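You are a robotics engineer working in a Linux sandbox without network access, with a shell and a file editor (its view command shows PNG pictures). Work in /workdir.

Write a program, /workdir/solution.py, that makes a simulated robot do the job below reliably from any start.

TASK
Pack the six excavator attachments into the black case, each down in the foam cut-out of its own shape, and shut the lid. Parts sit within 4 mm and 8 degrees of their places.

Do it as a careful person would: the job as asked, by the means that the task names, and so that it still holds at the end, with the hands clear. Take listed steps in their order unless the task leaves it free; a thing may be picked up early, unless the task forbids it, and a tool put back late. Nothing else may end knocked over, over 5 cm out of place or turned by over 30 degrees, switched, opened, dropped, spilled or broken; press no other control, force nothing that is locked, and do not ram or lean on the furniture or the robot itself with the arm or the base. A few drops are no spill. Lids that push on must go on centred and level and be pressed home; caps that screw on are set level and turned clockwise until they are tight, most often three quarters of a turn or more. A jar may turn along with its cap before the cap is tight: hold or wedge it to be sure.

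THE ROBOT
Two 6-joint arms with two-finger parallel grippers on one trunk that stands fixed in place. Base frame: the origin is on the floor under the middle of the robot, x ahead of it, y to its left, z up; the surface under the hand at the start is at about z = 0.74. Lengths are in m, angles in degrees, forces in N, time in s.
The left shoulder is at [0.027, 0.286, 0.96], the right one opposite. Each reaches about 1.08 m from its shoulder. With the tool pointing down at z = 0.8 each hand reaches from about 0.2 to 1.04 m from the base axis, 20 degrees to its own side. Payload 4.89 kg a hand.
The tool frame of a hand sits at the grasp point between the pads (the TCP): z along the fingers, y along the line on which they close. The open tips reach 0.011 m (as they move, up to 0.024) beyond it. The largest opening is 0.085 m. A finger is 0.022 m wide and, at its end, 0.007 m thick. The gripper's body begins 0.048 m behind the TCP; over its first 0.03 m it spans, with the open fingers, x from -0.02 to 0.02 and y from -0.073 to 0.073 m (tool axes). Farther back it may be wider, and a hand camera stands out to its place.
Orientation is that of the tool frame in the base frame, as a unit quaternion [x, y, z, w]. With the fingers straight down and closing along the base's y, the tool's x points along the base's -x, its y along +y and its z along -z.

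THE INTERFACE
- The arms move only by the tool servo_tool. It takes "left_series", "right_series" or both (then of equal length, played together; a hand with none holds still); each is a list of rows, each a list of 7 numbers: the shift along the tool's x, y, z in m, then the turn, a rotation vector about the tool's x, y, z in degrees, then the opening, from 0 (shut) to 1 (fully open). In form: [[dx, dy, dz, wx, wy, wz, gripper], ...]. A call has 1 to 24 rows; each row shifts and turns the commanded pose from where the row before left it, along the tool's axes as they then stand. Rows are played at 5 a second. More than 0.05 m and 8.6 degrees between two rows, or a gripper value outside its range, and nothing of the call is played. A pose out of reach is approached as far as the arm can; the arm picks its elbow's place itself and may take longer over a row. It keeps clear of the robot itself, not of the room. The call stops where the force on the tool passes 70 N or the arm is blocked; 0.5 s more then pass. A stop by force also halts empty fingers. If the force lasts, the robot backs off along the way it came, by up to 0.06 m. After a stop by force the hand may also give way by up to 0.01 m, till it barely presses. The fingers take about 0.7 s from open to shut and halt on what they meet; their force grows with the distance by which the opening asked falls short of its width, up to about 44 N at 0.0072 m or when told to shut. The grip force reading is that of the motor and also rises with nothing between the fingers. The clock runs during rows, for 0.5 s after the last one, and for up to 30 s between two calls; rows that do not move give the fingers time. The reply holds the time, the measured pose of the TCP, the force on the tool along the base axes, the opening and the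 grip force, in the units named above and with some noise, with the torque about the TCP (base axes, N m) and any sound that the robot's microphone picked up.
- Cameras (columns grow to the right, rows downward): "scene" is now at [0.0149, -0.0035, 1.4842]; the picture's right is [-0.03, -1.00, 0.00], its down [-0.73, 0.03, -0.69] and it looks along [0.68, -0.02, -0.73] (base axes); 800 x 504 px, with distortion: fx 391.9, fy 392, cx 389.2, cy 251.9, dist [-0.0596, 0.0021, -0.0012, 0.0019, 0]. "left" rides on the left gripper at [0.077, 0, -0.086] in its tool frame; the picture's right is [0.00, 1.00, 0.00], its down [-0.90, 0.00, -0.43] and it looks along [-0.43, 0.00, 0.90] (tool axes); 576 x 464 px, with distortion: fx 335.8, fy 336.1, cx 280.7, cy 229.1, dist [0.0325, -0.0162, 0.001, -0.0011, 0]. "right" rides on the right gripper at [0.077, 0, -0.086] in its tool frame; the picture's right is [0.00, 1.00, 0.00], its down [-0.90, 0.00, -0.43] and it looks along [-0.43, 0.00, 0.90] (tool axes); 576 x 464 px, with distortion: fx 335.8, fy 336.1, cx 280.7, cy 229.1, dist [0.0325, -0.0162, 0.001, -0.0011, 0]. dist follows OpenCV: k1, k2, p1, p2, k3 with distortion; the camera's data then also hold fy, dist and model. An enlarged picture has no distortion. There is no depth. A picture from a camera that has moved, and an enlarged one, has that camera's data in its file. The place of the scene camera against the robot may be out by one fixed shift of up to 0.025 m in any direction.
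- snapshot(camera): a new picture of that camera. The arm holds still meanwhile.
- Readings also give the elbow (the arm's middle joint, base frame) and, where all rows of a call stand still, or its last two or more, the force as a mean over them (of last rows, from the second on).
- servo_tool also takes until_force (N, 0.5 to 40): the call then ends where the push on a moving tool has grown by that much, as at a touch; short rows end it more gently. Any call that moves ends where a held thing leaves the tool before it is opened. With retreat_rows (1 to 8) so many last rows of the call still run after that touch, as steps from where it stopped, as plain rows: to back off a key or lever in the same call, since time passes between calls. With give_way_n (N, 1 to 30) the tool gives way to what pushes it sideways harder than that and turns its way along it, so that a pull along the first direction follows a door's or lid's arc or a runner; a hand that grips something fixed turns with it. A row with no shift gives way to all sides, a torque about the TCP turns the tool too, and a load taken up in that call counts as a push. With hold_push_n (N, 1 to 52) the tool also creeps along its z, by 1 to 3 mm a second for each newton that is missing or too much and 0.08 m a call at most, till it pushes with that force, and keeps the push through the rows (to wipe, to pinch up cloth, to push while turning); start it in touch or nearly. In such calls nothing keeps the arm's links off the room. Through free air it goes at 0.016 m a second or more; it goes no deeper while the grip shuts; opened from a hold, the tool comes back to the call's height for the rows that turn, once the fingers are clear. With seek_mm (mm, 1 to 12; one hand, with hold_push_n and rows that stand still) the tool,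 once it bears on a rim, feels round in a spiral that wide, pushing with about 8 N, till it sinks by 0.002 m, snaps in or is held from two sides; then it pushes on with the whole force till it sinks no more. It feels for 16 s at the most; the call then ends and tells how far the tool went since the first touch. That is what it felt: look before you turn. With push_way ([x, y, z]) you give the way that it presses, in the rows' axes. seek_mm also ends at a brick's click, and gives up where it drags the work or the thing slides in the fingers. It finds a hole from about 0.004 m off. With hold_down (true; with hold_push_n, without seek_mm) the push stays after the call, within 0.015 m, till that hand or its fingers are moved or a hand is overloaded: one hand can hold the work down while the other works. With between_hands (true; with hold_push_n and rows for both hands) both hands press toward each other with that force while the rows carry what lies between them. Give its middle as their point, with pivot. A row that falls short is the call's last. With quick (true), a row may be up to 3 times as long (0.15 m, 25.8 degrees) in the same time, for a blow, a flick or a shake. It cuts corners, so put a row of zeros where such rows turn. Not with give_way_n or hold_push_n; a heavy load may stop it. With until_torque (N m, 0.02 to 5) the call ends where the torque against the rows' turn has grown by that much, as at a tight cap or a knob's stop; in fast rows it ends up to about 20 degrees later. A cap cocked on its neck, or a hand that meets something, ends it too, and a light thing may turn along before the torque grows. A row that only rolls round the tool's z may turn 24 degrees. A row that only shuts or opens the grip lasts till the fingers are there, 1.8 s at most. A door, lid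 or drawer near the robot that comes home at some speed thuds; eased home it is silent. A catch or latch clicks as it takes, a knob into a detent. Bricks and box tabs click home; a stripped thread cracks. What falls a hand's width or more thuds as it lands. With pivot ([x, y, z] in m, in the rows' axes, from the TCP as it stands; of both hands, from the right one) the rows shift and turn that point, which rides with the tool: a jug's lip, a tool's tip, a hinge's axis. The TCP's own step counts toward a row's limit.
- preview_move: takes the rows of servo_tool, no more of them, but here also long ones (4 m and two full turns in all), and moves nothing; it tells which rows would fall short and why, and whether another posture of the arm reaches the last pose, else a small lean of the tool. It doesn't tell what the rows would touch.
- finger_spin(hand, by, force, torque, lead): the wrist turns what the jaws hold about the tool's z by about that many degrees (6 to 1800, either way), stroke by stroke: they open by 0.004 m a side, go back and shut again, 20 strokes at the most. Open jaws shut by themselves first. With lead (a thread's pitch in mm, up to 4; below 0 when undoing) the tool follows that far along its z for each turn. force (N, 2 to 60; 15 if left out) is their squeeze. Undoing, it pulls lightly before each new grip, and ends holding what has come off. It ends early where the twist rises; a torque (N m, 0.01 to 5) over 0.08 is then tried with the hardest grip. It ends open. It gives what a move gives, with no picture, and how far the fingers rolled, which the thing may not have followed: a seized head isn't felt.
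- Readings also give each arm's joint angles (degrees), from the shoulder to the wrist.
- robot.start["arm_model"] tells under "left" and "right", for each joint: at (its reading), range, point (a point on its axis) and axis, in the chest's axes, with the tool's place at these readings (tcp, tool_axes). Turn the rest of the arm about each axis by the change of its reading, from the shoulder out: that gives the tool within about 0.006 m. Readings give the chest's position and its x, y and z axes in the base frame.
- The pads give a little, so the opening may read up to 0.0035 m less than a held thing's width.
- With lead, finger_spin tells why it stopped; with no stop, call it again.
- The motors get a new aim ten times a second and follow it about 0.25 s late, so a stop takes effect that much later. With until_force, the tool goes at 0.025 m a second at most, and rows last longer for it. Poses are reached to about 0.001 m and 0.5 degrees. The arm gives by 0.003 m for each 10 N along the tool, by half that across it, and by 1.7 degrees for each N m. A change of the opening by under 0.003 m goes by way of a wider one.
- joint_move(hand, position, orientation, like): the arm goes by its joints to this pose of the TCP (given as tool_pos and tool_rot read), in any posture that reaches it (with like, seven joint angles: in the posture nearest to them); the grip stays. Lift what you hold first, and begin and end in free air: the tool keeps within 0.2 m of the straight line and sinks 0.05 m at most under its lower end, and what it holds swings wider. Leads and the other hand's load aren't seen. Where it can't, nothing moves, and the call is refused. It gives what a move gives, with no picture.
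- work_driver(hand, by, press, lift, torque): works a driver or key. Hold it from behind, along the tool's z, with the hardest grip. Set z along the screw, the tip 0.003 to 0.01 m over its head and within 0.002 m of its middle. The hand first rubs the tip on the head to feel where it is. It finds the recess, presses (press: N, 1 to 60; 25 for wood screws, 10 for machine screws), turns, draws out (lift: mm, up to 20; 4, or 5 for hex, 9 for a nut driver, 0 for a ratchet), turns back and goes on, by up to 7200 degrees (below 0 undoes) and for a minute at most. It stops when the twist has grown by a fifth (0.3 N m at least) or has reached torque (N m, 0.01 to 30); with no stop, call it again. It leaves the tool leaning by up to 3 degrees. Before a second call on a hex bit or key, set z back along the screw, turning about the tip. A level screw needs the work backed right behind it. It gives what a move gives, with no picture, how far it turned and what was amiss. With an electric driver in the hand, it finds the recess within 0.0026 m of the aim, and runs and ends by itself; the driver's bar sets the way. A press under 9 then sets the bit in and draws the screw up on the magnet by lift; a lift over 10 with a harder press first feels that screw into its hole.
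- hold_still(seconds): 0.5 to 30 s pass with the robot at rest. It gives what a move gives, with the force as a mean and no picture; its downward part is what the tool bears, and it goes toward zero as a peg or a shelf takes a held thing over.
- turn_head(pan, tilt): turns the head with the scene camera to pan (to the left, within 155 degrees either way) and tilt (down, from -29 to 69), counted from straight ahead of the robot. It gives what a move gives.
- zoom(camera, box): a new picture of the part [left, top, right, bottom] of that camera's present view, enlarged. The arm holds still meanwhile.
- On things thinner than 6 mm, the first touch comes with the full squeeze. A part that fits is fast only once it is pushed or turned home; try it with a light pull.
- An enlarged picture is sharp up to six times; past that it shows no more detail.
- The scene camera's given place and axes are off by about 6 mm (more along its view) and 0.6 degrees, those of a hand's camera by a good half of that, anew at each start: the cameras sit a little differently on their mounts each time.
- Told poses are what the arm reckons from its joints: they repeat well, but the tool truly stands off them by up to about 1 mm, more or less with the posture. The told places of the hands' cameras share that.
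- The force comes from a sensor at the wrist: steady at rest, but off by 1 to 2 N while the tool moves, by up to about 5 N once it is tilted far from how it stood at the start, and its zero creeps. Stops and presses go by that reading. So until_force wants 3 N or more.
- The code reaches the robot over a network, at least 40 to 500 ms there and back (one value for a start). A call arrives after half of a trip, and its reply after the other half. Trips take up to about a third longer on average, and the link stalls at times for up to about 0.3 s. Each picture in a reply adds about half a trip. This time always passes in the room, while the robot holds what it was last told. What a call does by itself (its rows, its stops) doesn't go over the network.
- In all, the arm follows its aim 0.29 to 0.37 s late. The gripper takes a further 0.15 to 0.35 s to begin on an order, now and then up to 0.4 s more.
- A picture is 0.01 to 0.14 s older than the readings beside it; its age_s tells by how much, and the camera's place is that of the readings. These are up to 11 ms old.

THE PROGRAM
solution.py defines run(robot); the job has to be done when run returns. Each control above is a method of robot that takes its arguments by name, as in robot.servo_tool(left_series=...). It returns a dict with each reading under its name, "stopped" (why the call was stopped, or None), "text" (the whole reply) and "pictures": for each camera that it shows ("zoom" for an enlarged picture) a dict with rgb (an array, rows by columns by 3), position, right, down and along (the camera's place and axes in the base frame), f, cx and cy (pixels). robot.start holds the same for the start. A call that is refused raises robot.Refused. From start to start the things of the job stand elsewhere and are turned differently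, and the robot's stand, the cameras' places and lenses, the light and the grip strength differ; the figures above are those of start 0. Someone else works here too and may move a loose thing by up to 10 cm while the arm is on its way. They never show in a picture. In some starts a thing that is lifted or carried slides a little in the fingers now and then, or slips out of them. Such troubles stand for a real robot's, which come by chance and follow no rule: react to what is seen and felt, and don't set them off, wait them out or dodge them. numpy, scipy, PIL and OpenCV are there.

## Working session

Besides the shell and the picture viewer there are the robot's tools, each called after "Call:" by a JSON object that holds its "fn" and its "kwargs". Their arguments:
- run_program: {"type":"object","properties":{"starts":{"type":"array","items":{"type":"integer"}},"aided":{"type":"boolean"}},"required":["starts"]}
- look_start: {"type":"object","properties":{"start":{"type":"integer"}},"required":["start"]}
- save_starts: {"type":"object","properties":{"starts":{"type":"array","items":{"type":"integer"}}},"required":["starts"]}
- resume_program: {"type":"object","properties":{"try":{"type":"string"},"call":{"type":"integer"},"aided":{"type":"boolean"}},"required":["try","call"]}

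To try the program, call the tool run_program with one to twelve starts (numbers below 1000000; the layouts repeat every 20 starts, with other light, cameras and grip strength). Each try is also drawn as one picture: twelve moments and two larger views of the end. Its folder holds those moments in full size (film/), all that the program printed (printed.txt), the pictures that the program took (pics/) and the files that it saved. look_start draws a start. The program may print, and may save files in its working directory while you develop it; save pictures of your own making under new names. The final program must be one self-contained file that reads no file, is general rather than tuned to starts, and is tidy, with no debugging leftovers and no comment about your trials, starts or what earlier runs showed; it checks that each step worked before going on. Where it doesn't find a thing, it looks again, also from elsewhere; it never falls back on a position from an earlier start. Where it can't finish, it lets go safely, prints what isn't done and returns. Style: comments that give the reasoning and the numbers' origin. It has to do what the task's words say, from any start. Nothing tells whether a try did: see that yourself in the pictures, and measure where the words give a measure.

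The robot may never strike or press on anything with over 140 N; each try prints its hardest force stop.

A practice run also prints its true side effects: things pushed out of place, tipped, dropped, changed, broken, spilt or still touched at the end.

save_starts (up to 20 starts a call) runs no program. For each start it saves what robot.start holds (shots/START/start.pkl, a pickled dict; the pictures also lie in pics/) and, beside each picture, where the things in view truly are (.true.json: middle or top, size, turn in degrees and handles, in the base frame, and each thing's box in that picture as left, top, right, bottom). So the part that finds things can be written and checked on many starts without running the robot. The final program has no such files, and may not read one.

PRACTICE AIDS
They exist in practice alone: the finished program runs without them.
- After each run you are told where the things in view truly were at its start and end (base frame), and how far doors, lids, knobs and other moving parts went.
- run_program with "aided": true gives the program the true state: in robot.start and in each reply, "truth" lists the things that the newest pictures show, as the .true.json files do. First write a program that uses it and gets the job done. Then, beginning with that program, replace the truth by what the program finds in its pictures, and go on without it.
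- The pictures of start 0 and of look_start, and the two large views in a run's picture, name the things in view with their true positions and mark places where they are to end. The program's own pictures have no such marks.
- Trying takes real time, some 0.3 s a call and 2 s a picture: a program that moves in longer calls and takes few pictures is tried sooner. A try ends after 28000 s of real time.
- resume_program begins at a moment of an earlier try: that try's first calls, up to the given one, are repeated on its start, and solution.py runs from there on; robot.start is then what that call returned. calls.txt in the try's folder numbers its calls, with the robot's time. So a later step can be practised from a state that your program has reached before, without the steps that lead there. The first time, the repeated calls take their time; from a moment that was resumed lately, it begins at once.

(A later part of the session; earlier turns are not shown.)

```bash
cd /workdir && cat src/20_vision.py
```

```text
# ------------------------------------------------------------------ pictures

def told_pose(picture):
    axes = np.c_[picture["right"], picture["down"], picture["along"]]
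    return frame(Rotation.from_matrix(axes).as_matrix(), picture["position"])


class Camera:
    """A camera's lens, its told place on its carrier, and the measured correction of that place."""

    def __init__(self, name, picture, carrier=np.eye(4)):
        self.name = name
        self.f, self.centre = picture["f"], np.array([picture["cx"], picture["cy"]])
        self.size = np.array(picture["rgb"].shape[1::-1])
        self.mount = inv(carrier) @ told_pose(picture)
        self.fix = np.eye(4)
        self.wood, self.wood_count = np.r_[-WOOD_TO_GREY, 5.2], 0

    def note_wood(self, tone):
        """Each camera has a colour cast of its own. The wood's tone in it is the commonest of the brighter
        tones that it sees on the table, taken from the picture that has most of that."""
        tone = tone[tone[:, 2] > np.percentile(tone[:, 2], 90) - 0.6]
        alike = np.linalg.norm(tone[:, None, :2] - tone[:, :2], axis=2) < 0.05
        wood = tone[alike[alike.sum(1).argmax()]]
        if len(wood) > self.wood_count:
            self.wood, self.wood_count = np.median(wood, 0), len(wood)

    def pixels(self, carrier, points):
        p = carry(inv(carrier @ self.mount), points)
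        return p[:, :2] / np.maximum(p[:, 2:], 0.02) * self.f + self.centre

    def box(self, carrier, points):
        """The part of the picture that holds these points; all of it if they are None or out of sight."""
        if points is not None:
            pixels = self.pixels(carrier, points)
            lo, hi = np.clip(pixels.min(0) - 12, 0, self.size), np.clip(pixels.max(0) + 12, 0, self.size)
            if (hi - lo).min() > 50:
                return np.r_[lo, hi].astype(int).tolist()
        return [0, 0, *self.size.tolist()]


class View:
    """An enlarged picture (these have no distortion). own lists what of the robot stands in it."""

    def __init__(self, picture, camera, own=()):
        self.camera, self.own = camera, list(own)
        self.rgb, self.told = picture["rgb"], told_pose(picture)
        self.f, self.centre = picture["f"], np.array([picture["cx"], picture["cy"]])
        self.size = np.array(self.rgb.shape[1::-1])
        # The square root evens out the contrast of edges in light and in shade.
        self.smooth = cv2.GaussianBlur(np.sqrt(self.rgb.astype(np.float32) / 255 + 0.01), (0, 0), 0.7)
        self.wood = self.wood_tone()

    @property
    def pose(self):
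        return self.told @ self.camera.fix

    def pixels(self, seen):
        """Pixels of points given in the camera's frame, and whether they are in the picture."""
        pixels = seen[:, :2] / np.maximum(seen[:, 2:], 1e-3) * self.f + self.centre
        return pixels, ((pixels > 3) & (pixels < self.size - 4)).all(1) & (seen[:, 2] > 0.02)

    def wood_tone(self):
        """The table's tone in this picture; it stands in for white balance and exposure."""
        tone = tones(cv2.blur(self.rgb, (3, 3))[::4, ::4])
        pixels, shown = self.pixels(carry(inv(self.pose), TABLE_POINTS))
        if shown.any():
            self.camera.note_wood(tone[tuple(pixels[shown, ::-1].astype(int).T // 4)])
        off = tone - self.camera.wood
        wood = (np.linalg.norm(off[..., :2], axis=-1) < 0.1) & (off[..., 2] > -0.9)
        return np.median(tone[wood], 0) if wood.mean() > 0.03 else self.camera.wood

    def find_edges(self, pixels, normals, signs, reach):
        """How far along its normal, within reach pixels, each point has an edge, and that edge's contrast."""
        steps = np.arange(-reach - 1, reach + 1.01, 0.5)
        lines = pixels[:, None] + normals[:, None] * steps[:, None]
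        tangents = (normals[:, ::-1] * (1, -1))[:, None]
        profile = sum(cv2.remap(self.smooth, (lines + k * tangents).astype(np.float32), None, cv2.INTER_LINEAR,
                                borderMode=cv2.BORDER_REPLICATE) for k in range(-2, 3)) / 5
        slope, steps = profile[:, 2:] - profile[:, :-2], steps[2:-2]
        contrast = np.sqrt((slope ** 2).mean(2)) * (signs[:, None] * slope.sum(2) >= 0)
        before, peak, after = contrast[:, :-2], contrast[:, 1:-1], contrast[:, 2:]
        # 0.006 is just above the grain; a near edge is preferred to a somewhat stronger one farther off.
        merit = ((peak > before) & (peak >= after) & (peak > 0.006)) * peak ** 0.7 * np.exp(-1.65 * (steps / reach) ** 2)
        best = np.arange(len(pixels)), merit.argmax(1)
        a, b, c = before[best], peak[best], after[best]
        offset = steps[best[1]] + 0.25 * (a - c) / np.minimum(a - 2 * b + c, -1e-9)
        return np.where(merit[best] > 0, offset, 0), b * (merit[best] > 0)


# Colours are told by log(R/G) and log(B/G), which shade does not change. The paints' hues (degrees,
# in that plane, about grey), their tolerance and their least strength were read off pictures.
PAINTS = {"red": (-9, 19, 0.25), "orange": (-47, 17, 0.6), "yellow": (-80, 15, 0.7), "green": (-146, 30, 0.22),
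          "blue": (130, 30, 0.25)}
WOOD_TO_GREY = np.array([-0.11, 0.26])
TABLE_POINTS = np.array(list(itertools.product(np.arange(0.55, 0.95, 0.02), np.arange(-0.45, 0.45, 0.02), [TABLE_Z])))


def tones(rgb):
    r, g, b = np.moveaxis(np.log(rgb.astype(np.float32) + 4), -1, 0)
    return np.stack([r - g, b - g, g], -1)


def coloured(tone, colour):
    """Which tones, counted from the wood's, are of a colour."""
    off_grey = tone[..., :2] - WOOD_TO_GREY
    strength = np.linalg.norm(off_grey, axis=-1)
    if colour == "grey":  # nearer to grey than to the wood, or darker than any shadow on it
        nearer = tone[..., :2] @ WOOD_TO_GREY > 0.5 * WOOD_TO_GREY @ WOOD_TO_GREY
        return (nearer & (strength < 0.3) & (tone[..., 2] < -0.15)) | ((strength < 0.3) & (tone[..., 2] < -1.1))
    hue, tolerance, least = PAINTS[colour]
    return (np.abs(wrap(np.degrees(np.arctan2(off_grey[..., 1], off_grey[..., 0])) - hue)) < tolerance) & (strength > least)


class Plan:
    """A picture redrawn from straight above, true to scale on the level z. Rows run along y."""

    def __init__(self, view, middle, half, z, cell, blockers=()):
        self.eye, self.z, self.cell = view.pose[:3, 3], z, cell
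        self.corner = np.asarray(middle)[:2] - half
        x, y = np.meshgrid(*(self.corner[k] + np.arange(0, 2 * np.resize(half, 2)[k], cell) for k in (0, 1)))
        pixels, shown = view.pixels(carry(inv(view.pose), np.c_[x.ravel(), y.ravel(), np.full(x.size, z)]))
        self.rgb = cv2.remap(cv2.blur(view.rgb, (3, 3)), pixels.reshape(*x.shape, 2).astype(np.float32), None, cv2.INTER_LINEAR)
        self.tone = tones(self.rgb) - view.wood
        covered = np.zeros(x.shape, np.float32)
        for pose, shape in view.own + list(blockers):
            covered += self.shadow(pose, shape.prisms)
        self.known = shown.reshape(x.shape) & (cv2.blur(covered, (3, 3)) == 0)

    def cells(self, points, corner):
        """Where points appear on the level, in cells from corner."""
        d = points - self.eye
        return (self.eye[:2] + d[:, :2] * (self.z - self.eye[2]) / np.minimum(d[:, 2:], -0.003) - corner) / self.cell

    def shadow(self, pose, prisms):
        mask = np.zeros(self.rgb.shape[:2], np.float32)
        for prism in prisms:
            hull = cv2.convexHull(self.cells(carry(pose, prism.corners), self.corner).astype(np.float32))
            cv2.fillConvexPoly(mask, np.round(hull * 8).astype(np.int32), 1.0, shift=3)
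        return mask


def overlap(image, template):
    return cv2.matchTemplate(image.astype(np.float32), template.astype(np.float32), cv2.TM_CCORR)


def leading(candidates, count, angle=20, distance=0.02):
    """The best few of (score, pose) that differ from each other."""
    kept = []
    for score, pose in sorted(candidates, key=lambda c: -c[0]):
        if all(d > distance or a > angle for d, a in (apart(pose, other) for _, other in kept)):
            kept.append((score, pose))
            if len(kept) == count:
                break
    return kept


# ------------------------------------------------------------------ fitting shapes to edges

class Foam:
    """The edges of the open case: its rim, the empty cut-outs, and the parts in the others. packed
    gives their poses in the case; without them a case that is nearly full has too little to go by."""
    contrast = 0.035

    def __init__(self, packed):
        self.names = [name for name in CUT_OUTS if name not in packed]
        self.parts = [(packed[part.name], part.shape) for part in PARTS if part.name in packed]
        loops = [(CUT_OUTS[name], z, name) for name in self.names for z in (FOAM, FLOOR)]
        loops += [(np.array(rect(-x, x, -y, y)) * MM, RIM, name)
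                  for name, (x, y) in (("inside", RIM_INSIDE), ("outside", RIM_OUTSIDE))]
        self.loops = []
        for outline, z, name in loops:
            corners = np.c_[outline, np.full(len(outline), z * MM)]
            self.loops.append((name, z, *along_edges(corners, np.roll(corners, -1, 0), 2 * MM)[1:]))

    def edges(self, eye):
        """As Shape.edges. Going out of a loop it gets darker from a cut-out's light floor, and lighter
        from its wall to the foam's top and from the foam to the rim."""
        found = []
        for name, z, points, ways in self.loops:
            rise = (eye - points) / (eye - points)[:, 2:]
            outward = rise[:, 0] * ways[:, 1] - rise[:, 1] * ways[:, 0]  # above 0: seen from outside the loop
            if name == "inside":
                seen, sign = outward > 0.02, 1
            elif name == "outside":
                seen, sign = outward < -0.02, 0
            elif z == FLOOR:
                seen, sign = (outward < -0.08) & within(CUT_OUTS[name], points + rise * (FOAM - FLOOR) * MM), -1
            else:
                seen, sign = (outward > 0.02) | (outward < -0.1), -np.sign(outward)
            seen &= ~hidden(points, eye, self.parts)
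            found.append((points[seen], ways[seen], np.ones(seen.sum()), (sign + 0 * outward)[seen]))
        for pose, shape in self.parts:  # they have play, so they count for less
            others = [(np.eye(4), BASE)] + [other for other in self.parts if other[1] is not shape]
            points, ways, weights, signs = (column[::3] for column in visible_edges(eye, shape, pose, others))
            found.append((carry(pose, points), ways @ pose[:3, :3].T, 0.7 * weights, signs))
        return tuple(np.concatenate(column) for column in zip(*found))


def hidden(points, eye, blockers):
    """Which points lie behind blockers, a list of (pose, shape)."""
    mask = np.zeros(len(points), bool)
    sight = unit(points - eye)
    for pose, shape in blockers:
        near = ~mask & (np.linalg.norm(np.cross(sight, carry(pose, shape.middle) - eye), axis=1) < shape.radius + 3 * MM)
        if near.any():
            mask[near] = shape.hides(carry(inv(pose), points[near]), carry(inv(pose), eye), 1.5 * MM)
    return mask


def visible_edges(eye, shape, pose, blockers):
    edges = shape.edges(carry(inv(pose), eye))
    free = ~hidden(carry(pose, edges[0]), eye, blockers)
    return [column[free] for column in edges]


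def spread(mm, degrees):
    return np.r_[np.resize(mm, 3) * MM, np.radians(np.resize(degrees, 3))]


# support: the share of its edges in sight that the picture bears out (0.6 to 0.9 where a thing is, under
# 0.45 where it is not); seen: how many edge points are in sight.
Fit = namedtuple("Fit", "pose support seen")


def edge_misses(view, shape, poses, reach, blockers):
    """For each edge point in sight of the shape at poses[0]: how far (m) the picture's edge lies from it, that
    edge's strength, the point's weight, a pixel's size there, and how far it moves for each of the other poses."""
    edges = visible_edges(view.pose[:3, 3], shape, poses[0], view.own + list(blockers))
    to_camera = inv(view.pose) @ poses
    pixels, shown = view.pixels(carry(to_camera[0], edges[0]))
    if not shown.any():
        return np.zeros((0, 3 + len(poses)))
    points, ways, weights, signs, pixels = (column[shown] for column in (*edges, pixels))
    normals = unit(view.pixels(carry(to_camera[0], points + 1e-4 * ways))[0] - pixels)[:, ::-1] * (-1, 1)
    pixel = np.median(carry(to_camera[0], points)[:, 2]) / view.f
    offsets, contrasts = view.find_edges(pixels, normals, signs, max(2.5, reach / pixel))
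    strengths = np.minimum(1, contrasts / shape.contrast)
    moves = [((view.pixels(carry(T, points))[0] - pixels) * normals).sum(1) * pixel for T in to_camera[1:]]
    return np.column_stack([offsets * pixel, strengths, weights, np.full(len(points), pixel), *moves])


def fit(views, shape, guess, freedom, reach, blockers=(), axes=None):
    """Lays a shape's edges on those of one or more pictures. It may move by about freedom along and about
    axes (its own if None). The search for edges narrows from reach to 1 mm."""
    axes = guess if axes is None else axes
    held, x = inv(axes) @ guess, np.zeros(6)
    for width in np.r_[np.geomspace(reach, 1 * MM, 1 + int(2.5 * np.log2(reach / MM))), 1 * MM]:
        poses = np.array([axes @ twist(x + dx) @ held for dx in np.eye(7)[:, 1:] * 1e-6])
        table = np.vstack([edge_misses(view, shape, poses, width, blockers) for view in views])
        if len(table) < 10:
            return Fit(guess, 0.0, 0)
        (offsets, strengths, weights, pixel), slopes = table[:, :4].T, table[:, 4:] / 1e-6
        dx = np.zeros(6)
        for _ in range(4):
            # Neighbouring points err alike, so each counts as good to 0.5 mm only; far misses fade out.
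            misses = slopes @ dx - offsets
            w = weights * strengths / (1 + (misses / np.maximum(0.45 * width, pixel)) ** 2) ** 2
            w /= np.maximum(0.5 * MM, pixel) ** 2
            dx = np.linalg.solve((slopes.T * w) @ slopes + np.diag(freedom ** -2.0),
                                 slopes.T @ (w * offsets) - x / freedom ** 2)
        x = x + dx
    borne = weights * strengths * (np.abs(misses) < np.maximum(0.6 * MM, pixel))
    return Fit(axes @ twist(x) @ held, borne.sum() / max(weights.sum(), 30), len(table))


# ------------------------------------------------------------------ finding things

# The part of the table that the arms reach with the tool pointing down: middle and half lengths.
WORK_MIDDLE, WORK_HALF = np.array([0.72, 0.0]), np.array([0.4, 0.68])


def relief(grey, known, cell):
    """Brightness against that of the surroundings, about 2 cm around."""
    def blur(image):
        return cv2.GaussianBlur(image.astype(np.float32), (0, 0), 0.018 / cell)
    return np.clip(grey - blur(grey * known) / np.maximum(blur(known), 1e-3), -0.6, 0.6) * known


def find_case(view, foam, table_z, near=None):
    """Looks for the pattern of dark foam, bright rim and light cut-out floors, then fits their edges."""
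    cell, half = 3 * MM, 0.2
    middle, reach = (WORK_MIDDLE, np.array([0.5, 0.6])) if near is None else (near[:2, 3], half + 0.14)
    plan = Plan(view, middle, reach, table_z + FOAM * MM, cell)
    image = relief(plan.tone[..., 2], plan.known, cell)
    size = (int(2 * half / cell),) * 2
    candidates = []
    for yaw in np.arange(0, 360, 4) if near is None else yaw_of(near) + np.arange(-44, 45, 4):
        case = flat(*middle, table_z, yaw)

        def drawn(outline, z):
            cells = plan.cells(carry(case, np.c_[outline, np.full(len(outline), z * MM)]), middle - half)
            return cv2.fillPoly(np.zeros(size, np.float32), [np.round(cells * 8).astype(np.int32)], 1.0, shift=3)
        whole, inside = (drawn(np.array(rect(-x, x, -y, y)) * MM, RIM) for x, y in (RIM_OUTSIDE, RIM_INSIDE))
        floors = sum(drawn(CUT_OUTS[name], FOAM) * drawn(CUT_OUTS[name], FLOOR) for name in foam.names)
        filled = sum(drawn(CUT_OUTS[name], FOAM) for name in CUT_OUTS if name not in foam.names)
        window = whole * (1 - filled)
        pattern = relief(whole - inside + 0.7 * floors, window > 0, cell)
        score = overlap(image, pattern) / np.sqrt((overlap(image ** 2, window) + 20) * (pattern ** 2).sum())
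        _, best, _, at = cv2.minMaxLoc(score)
        candidates.append((best, flat(*(plan.corner + np.array(at) * cell + half), table_z, yaw)))

    def best_fit(poses, reach):
        # The height is left free: the head camera's told place may be out by 25 mm.
        fits = [fit([view], foam, pose, spread(20, (0.5, 0.5, 5)), reach, [(lid_frame(pose), LID)]) for pose in poses]
        return max(fits, key=lambda f: f.support * min(f.seen, 400))
    best = best_fit([pose for _, pose in leading(candidates, 3)], 8 * MM)
    if best.support < 0.7:  # the rim's two edges lie 7 mm apart and can be taken for each other
        starts = [best.pose, level(best.pose, table_z)]
        best = best_fit([pose @ shift(*way) for pose in starts for way in [(0, 0), *ring(0, 0, 5.5 * MM, 6)]], 3 * MM)
    return best


def paint_in(plan, colour, case):
    """Where a plan shows a part's colour. On the case, grey counts only where it is lighter than the foam
    and less beige than the cut-outs' floors."""
    paint = coloured(plan.tone, colour) & plan.known
    if colour == "grey":
        on_case = cv2.dilate(plan.shadow(case, BASE_BOXES), np.ones((3, 3))) * plan.known > 0
        foam = np.median(plan.tone[on_case, 2]) if on_case.any() else 0
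        paint &= ~on_case | ((plan.tone[..., 2] > foam + 0.25) & (plan.tone[..., 1] > WOOD_TO_GREY[1] - 0.06))
    return paint


def blobs(view, part, case, blockers, middle, half):
    """Places where the picture has a patch of the part's colour and about its size, largest first."""
    cell, speck = 2.5 * MM, 5 if part.colour == "grey" else 2  # the case's rim is grey too, but narrow
    plan = Plan(view, middle, half, case[2, 3] + FOAM * MM, cell, blockers)
    mask = cv2.morphologyEx(paint_in(plan, part.colour, case).astype(np.uint8), cv2.MORPH_OPEN, np.ones((speck, speck)))
    _, _, stats, centres = cv2.connectedComponentsWithStats(cv2.morphologyEx(mask, cv2.MORPH_CLOSE, np.ones((3, 3))))
    area = stats[1:, cv2.CC_STAT_AREA] * cell ** 2
    # The parts show 2 to 70 square cm of paint, by how they lie and by the slant of the view.
    return [plan.corner + centres[1 + i] * cell for i in np.argsort(-area) if 1.2e-4 * speck ** 2 / 4 < area[i] < 1.2e-2]


class Clues:
    """What a picture shows of a part around a place, in layers on a grid of 2 mm: edges in eight
    directions, the part's paint, bare metal, and what is in sight. A pose is tried on all cells at once."""
    CELL, HALF, SLACK = 2 * MM, 0.12, 0.03

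    def __init__(self, view, part, place, case, blockers):
        self.part, self.case, self.eye = part, case, view.pose[:3, 3]
        self.plan = plan = Plan(view, place, self.HALF + self.SLACK, case[2, 3] + FOAM * MM, self.CELL / 2, blockers)
        self.place = np.r_[place, plan.z]
        dx, dy = (cv2.Sobel(np.sqrt(plan.rgb / np.float32(255) + 0.01), -1, k, 1 - k, scale=0.25) for k in (1, 0))
        slopes = [np.sqrt(((dy * np.cos(a) - dx * np.sin(a)) ** 2).mean(2)) for a in np.arange(8) * np.pi / 8]
        # An edge counts 2 mm to each side, and for less where edges crowd.
        edges = [np.clip((slopes[k] - slopes[k - 4]) / 0.04, 0, 1) * plan.known for k in range(8)]
        edges = [cv2.blur(cv2.dilate(e, np.ones((4, 4))), (3, 3)) for e in edges]
        layers = [e - 0.5 * cv2.blur(e, (21, 21)) for e in edges]
        metal = coloured(plan.tone, "grey") * plan.known * (1 - 0.5 * plan.shadow(case, BASE_BOXES))  # foam is grey too
        layers += [paint_in(plan, part.colour, case), metal, plan.known]
        layers = np.array([cv2.resize(np.float32(layer), None, fx=0.5, fy=0.5, interpolation=cv2.INTER_AREA) for layer in layers])
        self.windows = sliding_window_view(layers, (int(2 * self.SLACK / self.CELL) + 1,) * 2, (1, 2))

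    def cells(self, points):
        return self.plan.cells(points, self.place[:2] - self.HALF) / 2

    def total(self, layer, points):
        """The sum of a layer's values under the points, for each shift of them."""
        columns, rows = np.clip(np.round(self.cells(points)), 0, self.windows.shape[1] - 1).astype(int).T
        return self.windows[layer, rows, columns].sum(0)

    def likeness(self, pose, patches):
        """1 where outline and colour cover each other exactly. What is out of sight counts a quarter
        against it, so that an outline cannot win by lying there."""
        paint, metal, outside = (carry(pose, points) for points in patches)
        hits, whole = self.total(8, paint) + self.total(9, metal), np.r_[paint, metal]
        return 2 * hits / (0.25 * len(whole) + 0.75 * self.total(10, whole) + hits + self.total(8, np.r_[metal, outside]))

    def resting(self, attitude, place):
        """The part in this attitude on the table or the foam, with its middle on the line of sight through place."""
        shape = self.part.shape
        middle, foot = carry(attitude, shape.middle), carry(attitude, shape.corners)[:, 2].min()
        z = self.case[2, 3] + np.interp(off_case(self.case, place), (0, 0.03), (FOAM * MM, 0)) + middle[2] - foot
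        return shift(*(self.eye + (place - self.eye) * (z - self.eye[2]) / (place[2] - self.eye[2]) - middle)) @ attitude

    def matches(self, attitudes, spins=(0,)):
        """(score, pose) for each attitude, spun about the line of sight by each of spins."""
        shape, found = self.part.shape, []
        spins = [twist(np.r_[0, 0, 0, unit(self.eye - self.place) * np.radians(spin)]) for spin in spins]
        for attitude in attitudes:
            eye = carry(inv(self.resting(attitude, self.place)), self.eye)
            patches, edges = shape.patches(eye), shape.edges(eye)
            points, ways = (column[::1 + len(column) // 90] for column in edges[:2])
            for spin in spins:
                pose = self.resting(spin @ attitude, self.place)
                d = self.cells(carry(pose, points + 1e-4 * ways)) - self.cells(carry(pose, points))
                directions = np.round(np.arctan2(d[:, 1], d[:, 0]) * 8 / np.pi).astype(int) % 8
                score = self.likeness(pose, patches) + 1.5 * self.total(directions, carry(pose, points)) / len(points)
                _, best, _, at = cv2.minMaxLoc(score)
                found.append((best, self.resting(pose, self.place + np.r_[np.array(at) * self.CELL - self.SLACK, 0])))
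        return found

    def judge(self, pose):
        """The likeness at this very pose."""
        unshifted = (self.windows.shape[3] // 2,) * 2
        return self.likeness(pose, self.part.shape.patches(carry(inv(pose), self.eye)))[unshifted]


def off_case(case, points):
    """How far points lie outside the case's outline, seen from above; below 0 inside."""
    return (np.abs(carry(inv(case), points)[..., :2]) - np.array(RIM_OUTSIDE) * MM).max(-1)


def refine(views, part, guess, case, blockers):
    """Fits a part's edges, starting from guess. One picture tells distance and tilt less well than the rest,
    so off the case it is taken to touch the table, and to stand level unless another pose fits clearly better."""
    shape, table_z, blockers = part.shape, case[2, 3], [*blockers, (case, BASE)]

    def height(pose):
        return carry(pose, shape.corners)[:, 2].min() - table_z

    def lowered(pose):
        ray = unit(carry(pose, shape.middle) - views[0].pose[:3, 3])
        way = (0, 0, 1) + 25 * ray * ray[2]  # the error along the line of sight is some five times that across it
        return shift(*-way / way[2] * height(pose)) @ pose
    free = Fit(guess, 0.0, 0)
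    for _ in range(4):  # a guess that is well off takes several rounds
        last, free = free, fit(views, shape, free.pose, spread(8, 8), 5 * MM, blockers, free.pose @ shift(*shape.middle))
        if free.support < max(0.3, last.support + 0.02) or free.support > 0.75:
            break
    if off_case(case, carry(free.pose, shape.corners)).min() < 0 and 8 * MM < height(free.pose) < 0.065:
        return free
    for start in (guess, free.pose):
        if tilt_of(start) < 10:
            standing = fit(views, shape, level(lowered(start), table_z), spread((8, 8, 0.5), (0.3, 0.3, 8)), 4 * MM, blockers)
            if standing.support > free.support - 0.05:
                return standing
    return Fit(lowered(free.pose), free.support * (abs(height(free.pose)) < 0.03), free.seen)


# merit is 1.05 to 1.5 where a part is, and mostly under 1 where it is not.
Find = namedtuple("Find", "pose support merit")


def find_part(view, part, place, case, blockers, any_way=False):
    """Poses near place in which the part may stand upright or, if asked, lie in any way; the best first."""
    clues = Clues(view, part, place, case, blockers)
    yaws = [0] if len(part.turns) > 2 else np.arange(0, 360 / len(part.turns), 7.5)
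    matches = leading(clues.matches([turn("z", yaw) for yaw in yaws]), 3)
    poses = [pose for score, pose in matches if score > matches[0][0] - 0.1]
    if any_way:  # 160 sides lie 16 degrees apart
        facing = frame(Rotation.align_vectors([unit(clues.eye - clues.place)], [(0, 0, 1)])[0].as_matrix())
        poses += [pose for _, pose in leading(clues.matches(facing @ sides(160), np.arange(0, 360, 9)), 16)]
    finds = []
    for pose, support, seen in (refine([view], part, pose, case, blockers) for pose in poses):
        likeness, shown = clues.judge(pose), seen / len(part.shape.edges(carry(inv(pose), clues.eye))[0])
        # A corner of an outline fits many things. An upright part is likelier than one that
        # looks much the same upside down.
        finds.append(Find(pose, support, 0.6 * likeness + support - 1.5 * max(0, 0.75 - shown) - tilt_of(pose) / 1600))
    return sorted(finds, key=lambda f: -f.merit)


def lid_angle(view, case, angles):
    """The lid's angle, searched around the given ones, and its support."""
    only_hinge = spread(0.7, (3, 0.1, 0.1))
    best = max((fit([view], LID, lid_frame(case, angle), only_hinge, 5 * MM, [(case, BASE)]) for angle in angles),
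               key=lambda f: f.support ** 2 * f.seen)  # one edge alone would fit at many angles
    lid = inv(case) @ best.pose
    return np.degrees(np.arctan2(lid[1, 2], lid[2, 2])), best.support


def calibrate(sightings, table_z):
    """Corrects the hand cameras' places from (view, the case's pose as it found it); gives the case's pose.
    Seen with the hand turned various ways, the case stays put only if the correction is right."""
    cameras = list(dict.fromkeys(view.camera for view, _ in sightings))
    seen = [inv(view.pose) @ pose for view, pose in sightings]
    middle = np.mean([pose[:3, 3] for _, pose in sightings], 0)
    # Upright views cannot tell the table's height from a camera's, so the given height stands
    # unless they differ from it by more than the camera can be off.
    guess = flat(*middle[:2], table_z if abs(middle[2] - table_z) < 0.01 else middle[2], yaw_of(sightings[0][1]))

    def misfit(x):
        case, fixes = guess @ twist(x[:6]), x[6:].reshape(-1, 6)
        errors = [untwist(inv(case) @ view.told @ twist(fixes[cameras.index(view.camera)]) @ pose)
                  for (view, _), pose in zip(sightings, seen)]
        return np.r_[x[:6] / spread((50, 50, 0.3), (0.03, 0.03, 10)), (fixes / spread(3, 0.4)).ravel(),
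                     (np.array(errors) / spread(0.5, 0.12)).ravel()]
    x = least_squares(misfit, np.zeros(6 + 6 * len(cameras)), loss="soft_l1", f_scale=2, x_scale=0.003).x
    for camera, fix in zip(cameras, x[6:].reshape(-1, 6)):
        camera.fix = twist(fix)
    return guess @ twist(x[:6])
```

```bash
cd /workdir && cat dev/debug.py && cat dev/tr.sh && ls runs | tail -8 && cat dev/mktopple.py | head -80
```

```text
# ================================================================== development harness
import pickle as _pk, time as _tm, traceback as _tb
_NAMES={'breaker':'breaker attachment','bucket':'trench bucket','ripper':'ripper attachment','compactor':'plate compactor','magnet':'lifting magnet','coupler':'quick coupler'}
_LOG=[]; _TXT=[]; _TRUTH={}; _T=[0.0]; _VIEWS=[]; _N=[0]
def _say(*a): _TXT.append(f"[{_N[0]:3d} {_T[0]:6.1f}] "+' '.join(str(x) for x in a))
def _p(T): return f"({T[0,3]*1000:.1f} {T[1,3]*1000:.1f} {T[2,3]*1000:.1f} yaw {yaw_of(T):.1f} tilt {min(tilt_of(T),180-tilt_of(T)):.1f})"
def _d(T): v=untwist(T); return '['+' '.join(f"{a:.1f}" for a in np.r_[v[:3]*1000,np.degrees(v[3:])])+']'
class _Robot:
    def __init__(s,r): s.r=r; s.start=r.start; s.Refused=r.Refused
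    def __getattr__(s,n):
        f=getattr(s.r,n)
        def g(**k):
            r=f(**k); _N[0]+=1; _T[0]=r.get('t',_T[0])
            for t in r.get('truth') or []:
                if isinstance(t,dict): _TRUTH[t['name']]=t
            if n=='servo_tool':
                h='left' if 'left_series' in k else 'right'
                extra=[l[:110] for l in r['text'].split('\n') if 'heard' in l or 'leant' in l or 'out of reach' in l]
                _say('   servo',h,len(k[h+'_series']),'uf',k.get('until_force'),'pos',r[h+'_tool_pos'],'F',r[h+'_ft_force'],'op',r[h+'_opening'],r[h+'_grip_force'],str(r['stopped'] or '')[:75],extra or '')
                _LOG.append(('servo',_N[0],k,r['text']))
            return r
        return g
_vi=View.__init__
def _view_init(self,picture,camera,own=()):
    _vi(self,picture,camera,own); self.id=len(_VIEWS); self.fits=[]
    _VIEWS.append(dict(call=_N[0],pic={k:v for k,v in picture.items() if k!='rgb'},png=cv2.imencode('.png',picture['rgb'])[1],cam=camera.name,fix=camera.fix,wood=(camera.wood,camera.wood_count),
        tool=own[0][0] if len(own)==1 else None,opening=_JOB[0].hands[HANDS.index(camera.name)].opening if len(own)==1 else None,hands=[h.pose for h in _JOB[0].hands],truth=dict(_TRUTH),fits=self.fits,
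        case=_JOB[0].case,where=dict(_JOB[0].where),packed=dict(_JOB[0].packed)))
    _say('view',self.id,camera.name)
View.__init__=_view_init
_fit=fit
def fit(views,shape,guess,*a,**k):
    r=_fit(views,shape,guess,*a,**k); view=views[0]
    name=next((p.name for p in PARTS if p.shape is shape),'lid' if shape is LID else 'foam')
    view.fits.append((name,guess,r.pose,r.support,r.seen))
    import sys; who=sys._getframe(1).f_code.co_name
    if who not in('<listcomp>','<genexpr>','find_part','trial','refine','find_case','follow_case'): _say('  fit',who,name,f"sup {r.support:.2f} n {r.seen}",_p(r.pose),'moved',_d(inv(guess)@r.pose))
    return r
def _truth(name):
    t=_TRUTH.get(_NAMES.get(name,name)); return t and (t['centre'],t.get('yaw'),t.get('tilt'),t.get('now'))
def _wrap(cls,name,after):
    f=getattr(cls,name)
    def g(self,*a,**k):
        r=f(self,*a,**k); after(self,r,*a); return r
    setattr(cls,name,g)
_wrap(Job,'survey',lambda s,r:_say('SURVEY case',_p(s.case),_truth('attachment case'),[_d(c.fix) for c in(s.hands[0].camera,s.hands[1].camera,s.head)],{k:_p(v) for k,v in s.where.items()}))
_wrap(Job,'sight',lambda s,r,v,p,*a:r and _say('  sight',v.id,p.name,_p(r.pose),f"{r.merit:.2f}/{r.support:.2f}",_truth(p.name)))
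_wrap(Job,'choose',lambda s,r,p,*a:_say('CHOOSE',p.name,r and (r.hand.name,p.grips.index(r.key[2]) if r.key[2] in p.grips else f'T{r.key[2]} w{r.width*1000:.0f} to {tilt_of(r.place@r.held):.0f}',round(float(r.cost),1),_p(r.pick),_p(r.place),r.relay)))
_wrap(Job,'hold_in',lambda s,r,v,h,p,held:_say('  hold change',_d(r@inv(held)),'n',len(v.fits),'sup',round(max(f[3] for f in v.fits),2)))
_wrap(Job,'follow_case',lambda s,r,v,*b:_say('  follow',_d(inv(s.case)@r),'n',sum(f[0]=='foam' for f in v.fits),'sup',round(max(f[3] for f in v.fits if f[0]=='foam'),2)))
_wrap(Job,'insert',lambda s,r,p,m:_say('INSERTED',p.name,'tool z',round(m.hand.pose[2,3]*1000,1),'nominal',round(m.place[2,3]*1000,1)))
_wrap(Job,'seated',lambda s,r,v,c,p:_say('SEATED',p.name,r is not None and _d(inv(p.seat)@r),_truth(p.name),'goal',_p(s.case@p.seat)))
def _w(s,p): return p.name in s.where and (_p(s.where[p.name]),round(tilt_of(s.where[p.name])),np.round(carry(s.where[p.name],p.shape.middle)*1000).tolist())
_wrap(Job,'inspect',lambda s,r,p,pl:_say('INSPECT',p.name,np.round(pl,3),_w(s,p),_truth(p.name)))
_wrap(Job,'find_again',lambda s,r,v,p:_say('  AGAIN',p.name,_w(s,p),_truth(p.name)))
_wrap(Route,'corners',lambda s,r:s.hazard and _say('  ROUTE n',len(r),'cost',round(s.total(r),1),'top',round(r[:,2].max()*1000)))
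_JOB=[None]; _ji=Job.__init__
def _job_init(self,robot): _JOB[0]=self; _ji(self,robot)
Job.__init__=_job_init
_print=print
def print(*a): _say('PRINT',*a); _print(f"[{_N[0]}]",*a)
_run=run
def run(robot):
    t=_tm.time()
    try: _run(_Robot(robot))
    except Exception: _say(_tb.format_exc()); _print(_tb.format_exc()[-900:])
    open('trace.txt','w').write('\n'.join(_TXT)); _pk.dump(dict(views=_VIEWS,log=_LOG),open('views.pkl','wb'))
    _print('real',round(_tm.time()-t),'cpu',round(_tm.process_time()))
#!/bin/bash
awk -v a=$2 -v b=$3 '{s=substr($0,2,3)+0; if(s>=a&&s<=b)print}' /workdir/runs/$1/trace.txt | cut -c1-${4:-190}
017_start47
018_start0
018_start18
018_start6
018_start8
019_start6
020_start0
020_start6
s=open('src/30_arm.py').read(); t=s[s.index('class Turning:'):].replace('class Turning:','class _Toppling:').replace('self.upright = ends[:, 2] < -0.99','self.upright = _GOAL[0](ends)')
b=open('dev/b1.py').read(); b=b[b.index('def rests'):b.index('def lying')]
open('dev/topple.py','w').write('\n\n_GOAL=[None]\n'+t+b+'''
_pack=Job.pack; _choose=Job.choose; _Turning=Turning; _DONE=set(); _RNG=[None]
def _choose2(self,part):
    m=min(self.turning_moves(part),key=lambda m:m.cost,default=None)
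    if m is None or np.isinf(m.cost): raise Setback('no topple move')
    return m
def pack(self,part):
    global Turning
    if part.name in _DONE: return _pack(self,part)
    _DONE.add(part.name)
    if _RNG[0] is None: _RNG[0]=np.random.default_rng(int(self.case[0,3]*1e8))
    R=[r for r in rests(part) if r[0][2]>-.9]; w=np.array([r[1] for r in R]); d=R[_RNG[0].choice(len(R),p=w/w.sum())][0]
    def goal(e):
        if part.name=='magnet': e=np.c_[np.hypot(e[:,0],e[:,1]),0*e[:,0],e[:,2]]
        if part.name=='compactor': e=np.c_[np.abs(e[:,:2]),e[:,2]]
        return e@d>.98
    _GOAL[0]=goal; Turning=_Toppling; Job.choose=_choose2
    try:
        for _ in range(3):
            _pack(self,part)
            if part.name not in self.where or goal(landings(part.shape,-self.where[part.name][None,2,:3]))[0]: break
    except Setback as e: print('topple:',e)
    finally: Turning=_Turning; Job.choose=_choose
    for h in self.hands: self.rest(h)
    self.head_view(); t=_TRUTH.get(_NAMES[part.name]); print('TOPPLED',part.name,np.round(d,1),'tilt',t and t['tilt'])
    self.where.pop(part.name,None); self.failures.clear()
Job.pack=pack
''')
```

```bash
cd /workdir && grep -n "Setback\|choose\|harness" runs/020_start0/trace.txt | cut -c1-200 | tail -70
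```

```text
306:[174  455.6] PRINT Setback: the bucket was not found as it was last seen
531:[341 1004.2] PRINT Setback: the magnet was not found as it was last seen
647:[410 1211.1] PRINT Setback: the coupler keeps changing its place
678:[428 1275.9] PRINT Setback: the coupler keeps changing its place
709:[446 1340.5] PRINT Setback: the coupler keeps changing its place
740:[464 1403.7] PRINT Setback: the coupler keeps changing its place
822:[514 1552.8] PRINT Setback: the coupler keeps changing its place
837:[522 1576.3] PRINT Setback: a hand has no free way
838:[522 1576.3] PRINT Setback: a hand has no free way
839:[522 1576.3] PRINT Setback: a hand has no free way
840:[522 1576.3] PRINT Setback: a hand has no free way
841:[522 1576.3] PRINT Setback: a hand has no free way
842:[522 1576.3] PRINT Setback: a hand has no free way
843:[522 1576.3] PRINT Setback: a hand has no free way
844:[522 1576.3] PRINT Setback: a hand has no free way
845:[522 1576.3] PRINT Setback: a hand has no free way
846:[522 1576.3] PRINT Setback: a hand has no free way
847:[522 1576.3] PRINT Setback: a hand has no free way
848:[522 1576.3] PRINT Setback: a hand has no free way
849:[522 1576.3] PRINT Setback: a hand has no free way
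850:[522 1576.3] PRINT Setback: a hand has no free way
851:[522 1576.3] PRINT Setback: a hand has no free way
852:[522 1576.3] PRINT Setback: a hand has no free way
853:[522 1576.3] PRINT Setback: a hand has no free way
854:[522 1576.3] PRINT Setback: a hand has no free way
855:[522 1576.3] PRINT Setback: a hand has no free way
856:[522 1576.3] PRINT Setback: a hand has no free way
857:[522 1576.3] PRINT Setback: a hand has no free way
858:[522 1576.3] PRINT Setback: a hand has no free way
859:[522 1576.3] PRINT Setback: a hand has no free way
860:[522 1576.3] PRINT Setback: a hand has no free way
861:[522 1576.3] PRINT Setback: a hand has no free way
862:[522 1576.3] PRINT Setback: a hand has no free way
863:[522 1576.3] PRINT Setback: a hand has no free way
864:[522 1576.3] PRINT Setback: a hand has no free way
865:[522 1576.3] PRINT Setback: a hand has no free way
866:[522 1576.3] PRINT Setback: a hand has no free way
867:[522 1576.3] PRINT Setback: a hand has no free way
868:[522 1576.3] PRINT Setback: a hand has no free way
869:[522 1576.3] PRINT Setback: a hand has no free way
870:[522 1576.3] PRINT Setback: the tries are used up
871:[522 1576.3] PRINT Setback: a hand has no free way
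872:[522 1576.3] PRINT Setback: a hand has no free way
873:[522 1576.3] PRINT Setback: a hand has no free way
```

```bash
cd /workdir && dev/tr.sh 020_start0 395 430 210 | grep -v "servo" | head -50; echo ......; dev/tr.sh 020_start0 505 522 210 | head -40
```

```text
[395 1157.9] view 102 right
[395 1157.9]   AGAIN coupler ('(659.4 -238.6 760.8 yaw -59.0 tilt 87.9)', 88, [646.0, -247.0, 761.0]) ([0.645, -0.247, 0.761], -59.0, 90, None)
[395 1157.9] CHOOSE coupler ('right', 0, 22.0, '(622.8 -261.5 771.6 yaw 0.3 tilt 57.1)', '(909.3 -102.6 795.9 yaw 158.5 tilt 30.0)', False)
[398 1167.8] view 103 right
[398 1167.8]   AGAIN coupler ('(659.0 -239.7 761.0 yaw -59.3 tilt 89.7)', 90, [645.0, -248.0, 761.0]) ([0.645, -0.247, 0.761], -59.0, 90, None)
[398 1167.8] CHOOSE coupler ('right', 'T37 w50 to 3', 29.3, '(635.0 -263.4 780.2 yaw -169.1 tilt 49.0)', '(699.3 -241.1 774.7 yaw 175.1 tilt 42.2)', True)
[401 1179.4] view 104 right
[401 1179.4]   AGAIN coupler ('(659.5 -238.9 760.8 yaw -59.1 tilt 88.5)', 89, [646.0, -247.0, 761.0]) ([0.645, -0.247, 0.761], -59.0, 90, None)
[401 1179.4] CHOOSE coupler ('right', 0, 23.0, '(622.7 -261.8 771.2 yaw -0.1 tilt 57.8)', '(909.3 -102.6 795.9 yaw 158.5 tilt 30.0)', False)
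[404 1189.4] view 105 right
[404 1189.4]   AGAIN coupler ('(658.9 -239.2 761.0 yaw -59.2 tilt 89.7)', 90, [645.0, -247.0, 761.0]) ([0.645, -0.247, 0.761], -59.0, 90, None)
[404 1189.4] CHOOSE coupler ('right', 'T37 w50 to 3', 29.3, '(634.9 -263.0 780.2 yaw -169.1 tilt 49.0)', '(699.3 -241.1 774.7 yaw 175.1 tilt 42.2)', True)
[407 1201.1] view 106 right
[407 1201.1]   AGAIN coupler ('(659.7 -238.6 760.8 yaw -59.1 tilt 88.4)', 88, [646.0, -247.0, 761.0]) ([0.645, -0.247, 0.761], -59.0, 90, None)
[407 1201.1] CHOOSE coupler ('right', 0, 22.8, '(622.9 -261.5 771.2 yaw -0.1 tilt 57.6)', '(909.3 -102.6 795.9 yaw 158.5 tilt 30.0)', False)
[410 1211.1] view 107 right
[410 1211.1]   AGAIN coupler ('(658.7 -239.5 761.0 yaw -59.3 tilt 89.7)', 90, [645.0, -248.0, 761.0]) ([0.645, -0.247, 0.761], -59.0, 90, None)
[410 1211.1] PRINT Setback: the coupler keeps changing its place
[410 1211.1] CHOOSE coupler ('right', 'T37 w50 to 3', 29.3, '(634.8 -263.3 780.2 yaw -169.1 tilt 49.0)', '(699.3 -241.1 774.7 yaw 175.1 tilt 42.2)', True)
[413 1222.8] view 108 right
[413 1222.8]   AGAIN coupler ('(659.7 -238.8 760.8 yaw -59.2 tilt 88.2)', 88, [646.0, -247.0, 761.0]) ([0.645, -0.247, 0.761], -59.0, 90, None)
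[413 1222.8] CHOOSE coupler ('right', 0, 22.5, '(623.0 -261.6 771.4 yaw -0.0 tilt 57.4)', '(909.3 -102.6 795.9 yaw 158.5 tilt 30.0)', False)
[416 1232.7] view 109 right
[416 1232.7]   AGAIN coupler ('(658.7 -239.4 761.0 yaw -59.3 tilt 89.7)', 90, [645.0, -247.0, 761.0]) ([0.645, -0.247, 0.761], -59.0, 90, None)
[416 1232.7] CHOOSE coupler ('right', 'T37 w50 to 3', 29.3, '(634.8 -263.1 780.2 yaw -169.1 tilt 49.0)', '(699.3 -241.1 774.7 yaw 175.1 tilt 42.2)', True)
[419 1244.4] view 110 right
[419 1244.4]   AGAIN coupler ('(659.6 -238.8 760.8 yaw -59.1 tilt 88.4)', 88, [646.0, -247.0, 761.0]) ([0.645, -0.247, 0.761], -59.0, 90, None)
[419 1244.4] CHOOSE coupler ('right', 0, 22.8, '(622.8 -261.7 771.2 yaw -0.1 tilt 57.6)', '(909.3 -102.6 795.9 yaw 158.5 tilt 30.0)', False)
[422 1254.4] view 111 right
[422 1254.4]   AGAIN coupler ('(658.8 -239.4 761.0 yaw -59.3 tilt 89.7)', 90, [645.0, -248.0, 761.0]) ([0.645, -0.247, 0.761], -59.0, 90, None)
[422 1254.4] CHOOSE coupler ('right', 'T37 w50 to 3', 29.3, '(634.9 -263.2 780.2 yaw -169.1 tilt 49.0)', '(699.3 -241.1 774.7 yaw 175.1 tilt 42.2)', True)
[425 1266.0] view 112 right
[425 1266.0]   AGAIN coupler ('(659.4 -238.8 760.8 yaw -59.1 tilt 88.4)', 88, [646.0, -247.0, 761.0]) ([0.645, -0.247, 0.761], -59.0, 90, None)
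[425 1266.0] CHOOSE coupler ('right', 0, 22.8, '(622.7 -261.7 771.3 yaw -0.1 tilt 57.6)', '(909.3 -102.6 795.9 yaw 158.5 tilt 30.0)', False)
[428 1275.9] view 113 right
[428 1275.9]   AGAIN coupler ('(658.8 -239.7 761.0 yaw -59.3 tilt 89.7)', 90, [645.0, -248.0, 761.0]) ([0.645, -0.247, 0.761], -59.0, 90, None)
[428 1275.9] PRINT Setback: the coupler keeps changing its place
[428 1275.9] CHOOSE coupler ('right', 'T37 w50 to 3', 29.3, '(634.9 -263.5 780.2 yaw -169.1 tilt 49.0)', '(699.3 -241.1 774.7 yaw 175.1 tilt 42.2)', True)
......
[505 1521.3] view 135 right
[505 1521.3]   AGAIN coupler ('(659.6 -238.8 760.8 yaw -59.2 tilt 88.1)', 88, [646.0, -247.0, 761.0]) ([0.645, -0.247, 0.761], -59.0, 90, None)
[505 1521.3] CHOOSE coupler ('right', 0, 22.3, '(622.9 -261.6 771.5 yaw 0.1 tilt 57.3)', '(909.3 -102.6 795.9 yaw 158.5 tilt 30.0)', False)
[506 1527.4]    servo right 24 uf None pos [0.5842, -0.2873, 0.8128] F [-1.3, -0.2, -0.2] op 0.064 0.1  
[507 1531.2]    servo right 16 uf None pos [0.5846, -0.2875, 0.8011] F [0.0, 0.7, 0.7] op 0.064 0.0  
[508 1531.2] view 136 right
[508 1531.2]   AGAIN coupler ('(658.6 -239.3 761.1 yaw -59.3 tilt 89.7)', 90, [645.0, -247.0, 761.0]) ([0.645, -0.247, 0.761], -59.0, 90, None)
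[508 1531.2] CHOOSE coupler ('right', 'T37 w50 to 3', 29.3, '(634.7 -263.1 780.2 yaw -169.1 tilt 48.9)', '(699.3 -241.1 774.7 yaw 175.1 tilt 42.2)', True)
[509 1539.0]    servo right 24 uf None pos [0.5897, -0.2884, 0.8157] F [-0.5, 0.1, -0.3] op 0.064 0.0  
[510 1542.9]    servo right 16 uf None pos [0.6077, -0.2946, 0.8158] F [-0.1, 0.2, 0.5] op 0.064 0.0  
[511 1542.9] view 137 right
[511 1542.9]   AGAIN coupler ('(659.4 -239.1 760.7 yaw -59.4 tilt 88.1)', 88, [646.0, -247.0, 761.0]) ([0.645, -0.247, 0.761], -59.0, 90, None)
[511 1542.9] CHOOSE coupler ('right', 0, 22.2, '(622.7 -261.7 771.4 yaw -0.1 tilt 57.3)', '(909.3 -102.6 795.9 yaw 158.5 tilt 30.0)', False)
[512 1549.0]    servo right 24 uf None pos [0.5849, -0.2873, 0.8128] F [-0.9, -0.4, -0.4] op 0.064 0.0  
[513 1552.8]    servo right 16 uf None pos [0.5838, -0.287, 0.801] F [0.6, 1.1, 0.9] op 0.064 0.0  
[514 1552.8] view 138 right
[514 1552.8]   AGAIN coupler ('(658.6 -239.7 761.2 yaw -59.7 tilt 89.7)', 90, [645.0, -248.0, 761.0]) ([0.645, -0.247, 0.761], -59.0, 90, None)
[514 1552.8] PRINT Setback: the coupler keeps changing its place
[514 1552.8] CHOOSE coupler ('right', 'T37 w50 to 3', 29.3, '(634.8 -263.3 780.4 yaw -169.3 tilt 48.9)', '(699.3 -241.1 774.7 yaw 175.1 tilt 42.2)', True)
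[515 1560.6]    servo right 24 uf None pos [0.5895, -0.2885, 0.8162] F [-0.4, 0.6, 0.0] op 0.064 0.1  
[516 1564.5]    servo right 16 uf None pos [0.6079, -0.2947, 0.816] F [-0.7, 0.3, 0.7] op 0.064 0.1  
[517 1564.5] view 139 right
[517 1564.5]   AGAIN coupler ('(658.0 -240.2 761.0 yaw -60.9 tilt 88.1)', 88, [645.0, -248.0, 762.0]) ([0.645, -0.247, 0.761], -59.0, 90, None)
[517 1564.5] CHOOSE coupler ('right', 0, 19.0, '(622.6 -263.5 771.2 yaw -2.3 tilt 58.9)', '(909.3 -102.6 795.9 yaw 158.5 tilt 30.0)', False)
[518 1570.6]    servo right 24 uf None pos [0.5862, -0.2917, 0.8143] F [-1.1, -1.2, -0.4] op 0.064 0.0  
[519 1574.9]    servo right 18 uf None pos [0.5862, -0.2918, 0.7993] F [0.0, 0.1, 0.4] op 0.064 0.0  
[520 1574.9] view 140 right
[520 1574.9]   AGAIN coupler ('(656.5 -241.5 762.9 yaw -63.2 tilt 89.2)', 91, [644.0, -249.0, 763.0]) ([0.645, -0.247, 0.761], -59.0, 90, None)
[520 1574.9] CHOOSE coupler ('right', 0, 15.1, '(623.0 -265.2 770.8 yaw -5.8 tilt 62.5)', '(909.3 -102.6 795.9 yaw 158.5 tilt 30.0)', False)
[521 1576.3]    servo right 2 uf None pos [0.5879, -0.2964, 0.7957] F [-0.3, 0.6, 1.1] op 0.064 0.1  
[522 1576.3] view 141 right
[522 1576.3]   AGAIN coupler False ([0.645, -0.247, 0.761], -59.0, 90, None)
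[522 1576.3] PRINT Setback: a hand has no free way
[522 1576.3] PRINT Setback: a hand has no free way
[522 1576.3] PRINT Setback: a hand has no free way
[522 1576.3] PRINT Setback: a hand has no free way
[522 1576.3] PRINT Setback: a hand has no free way
[522 1576.3] PRINT Setback: a hand has no free way
[522 1576.3] PRINT Setback: a hand has no free way
[522 1576.3] PRINT Setback: a hand has no free way
```

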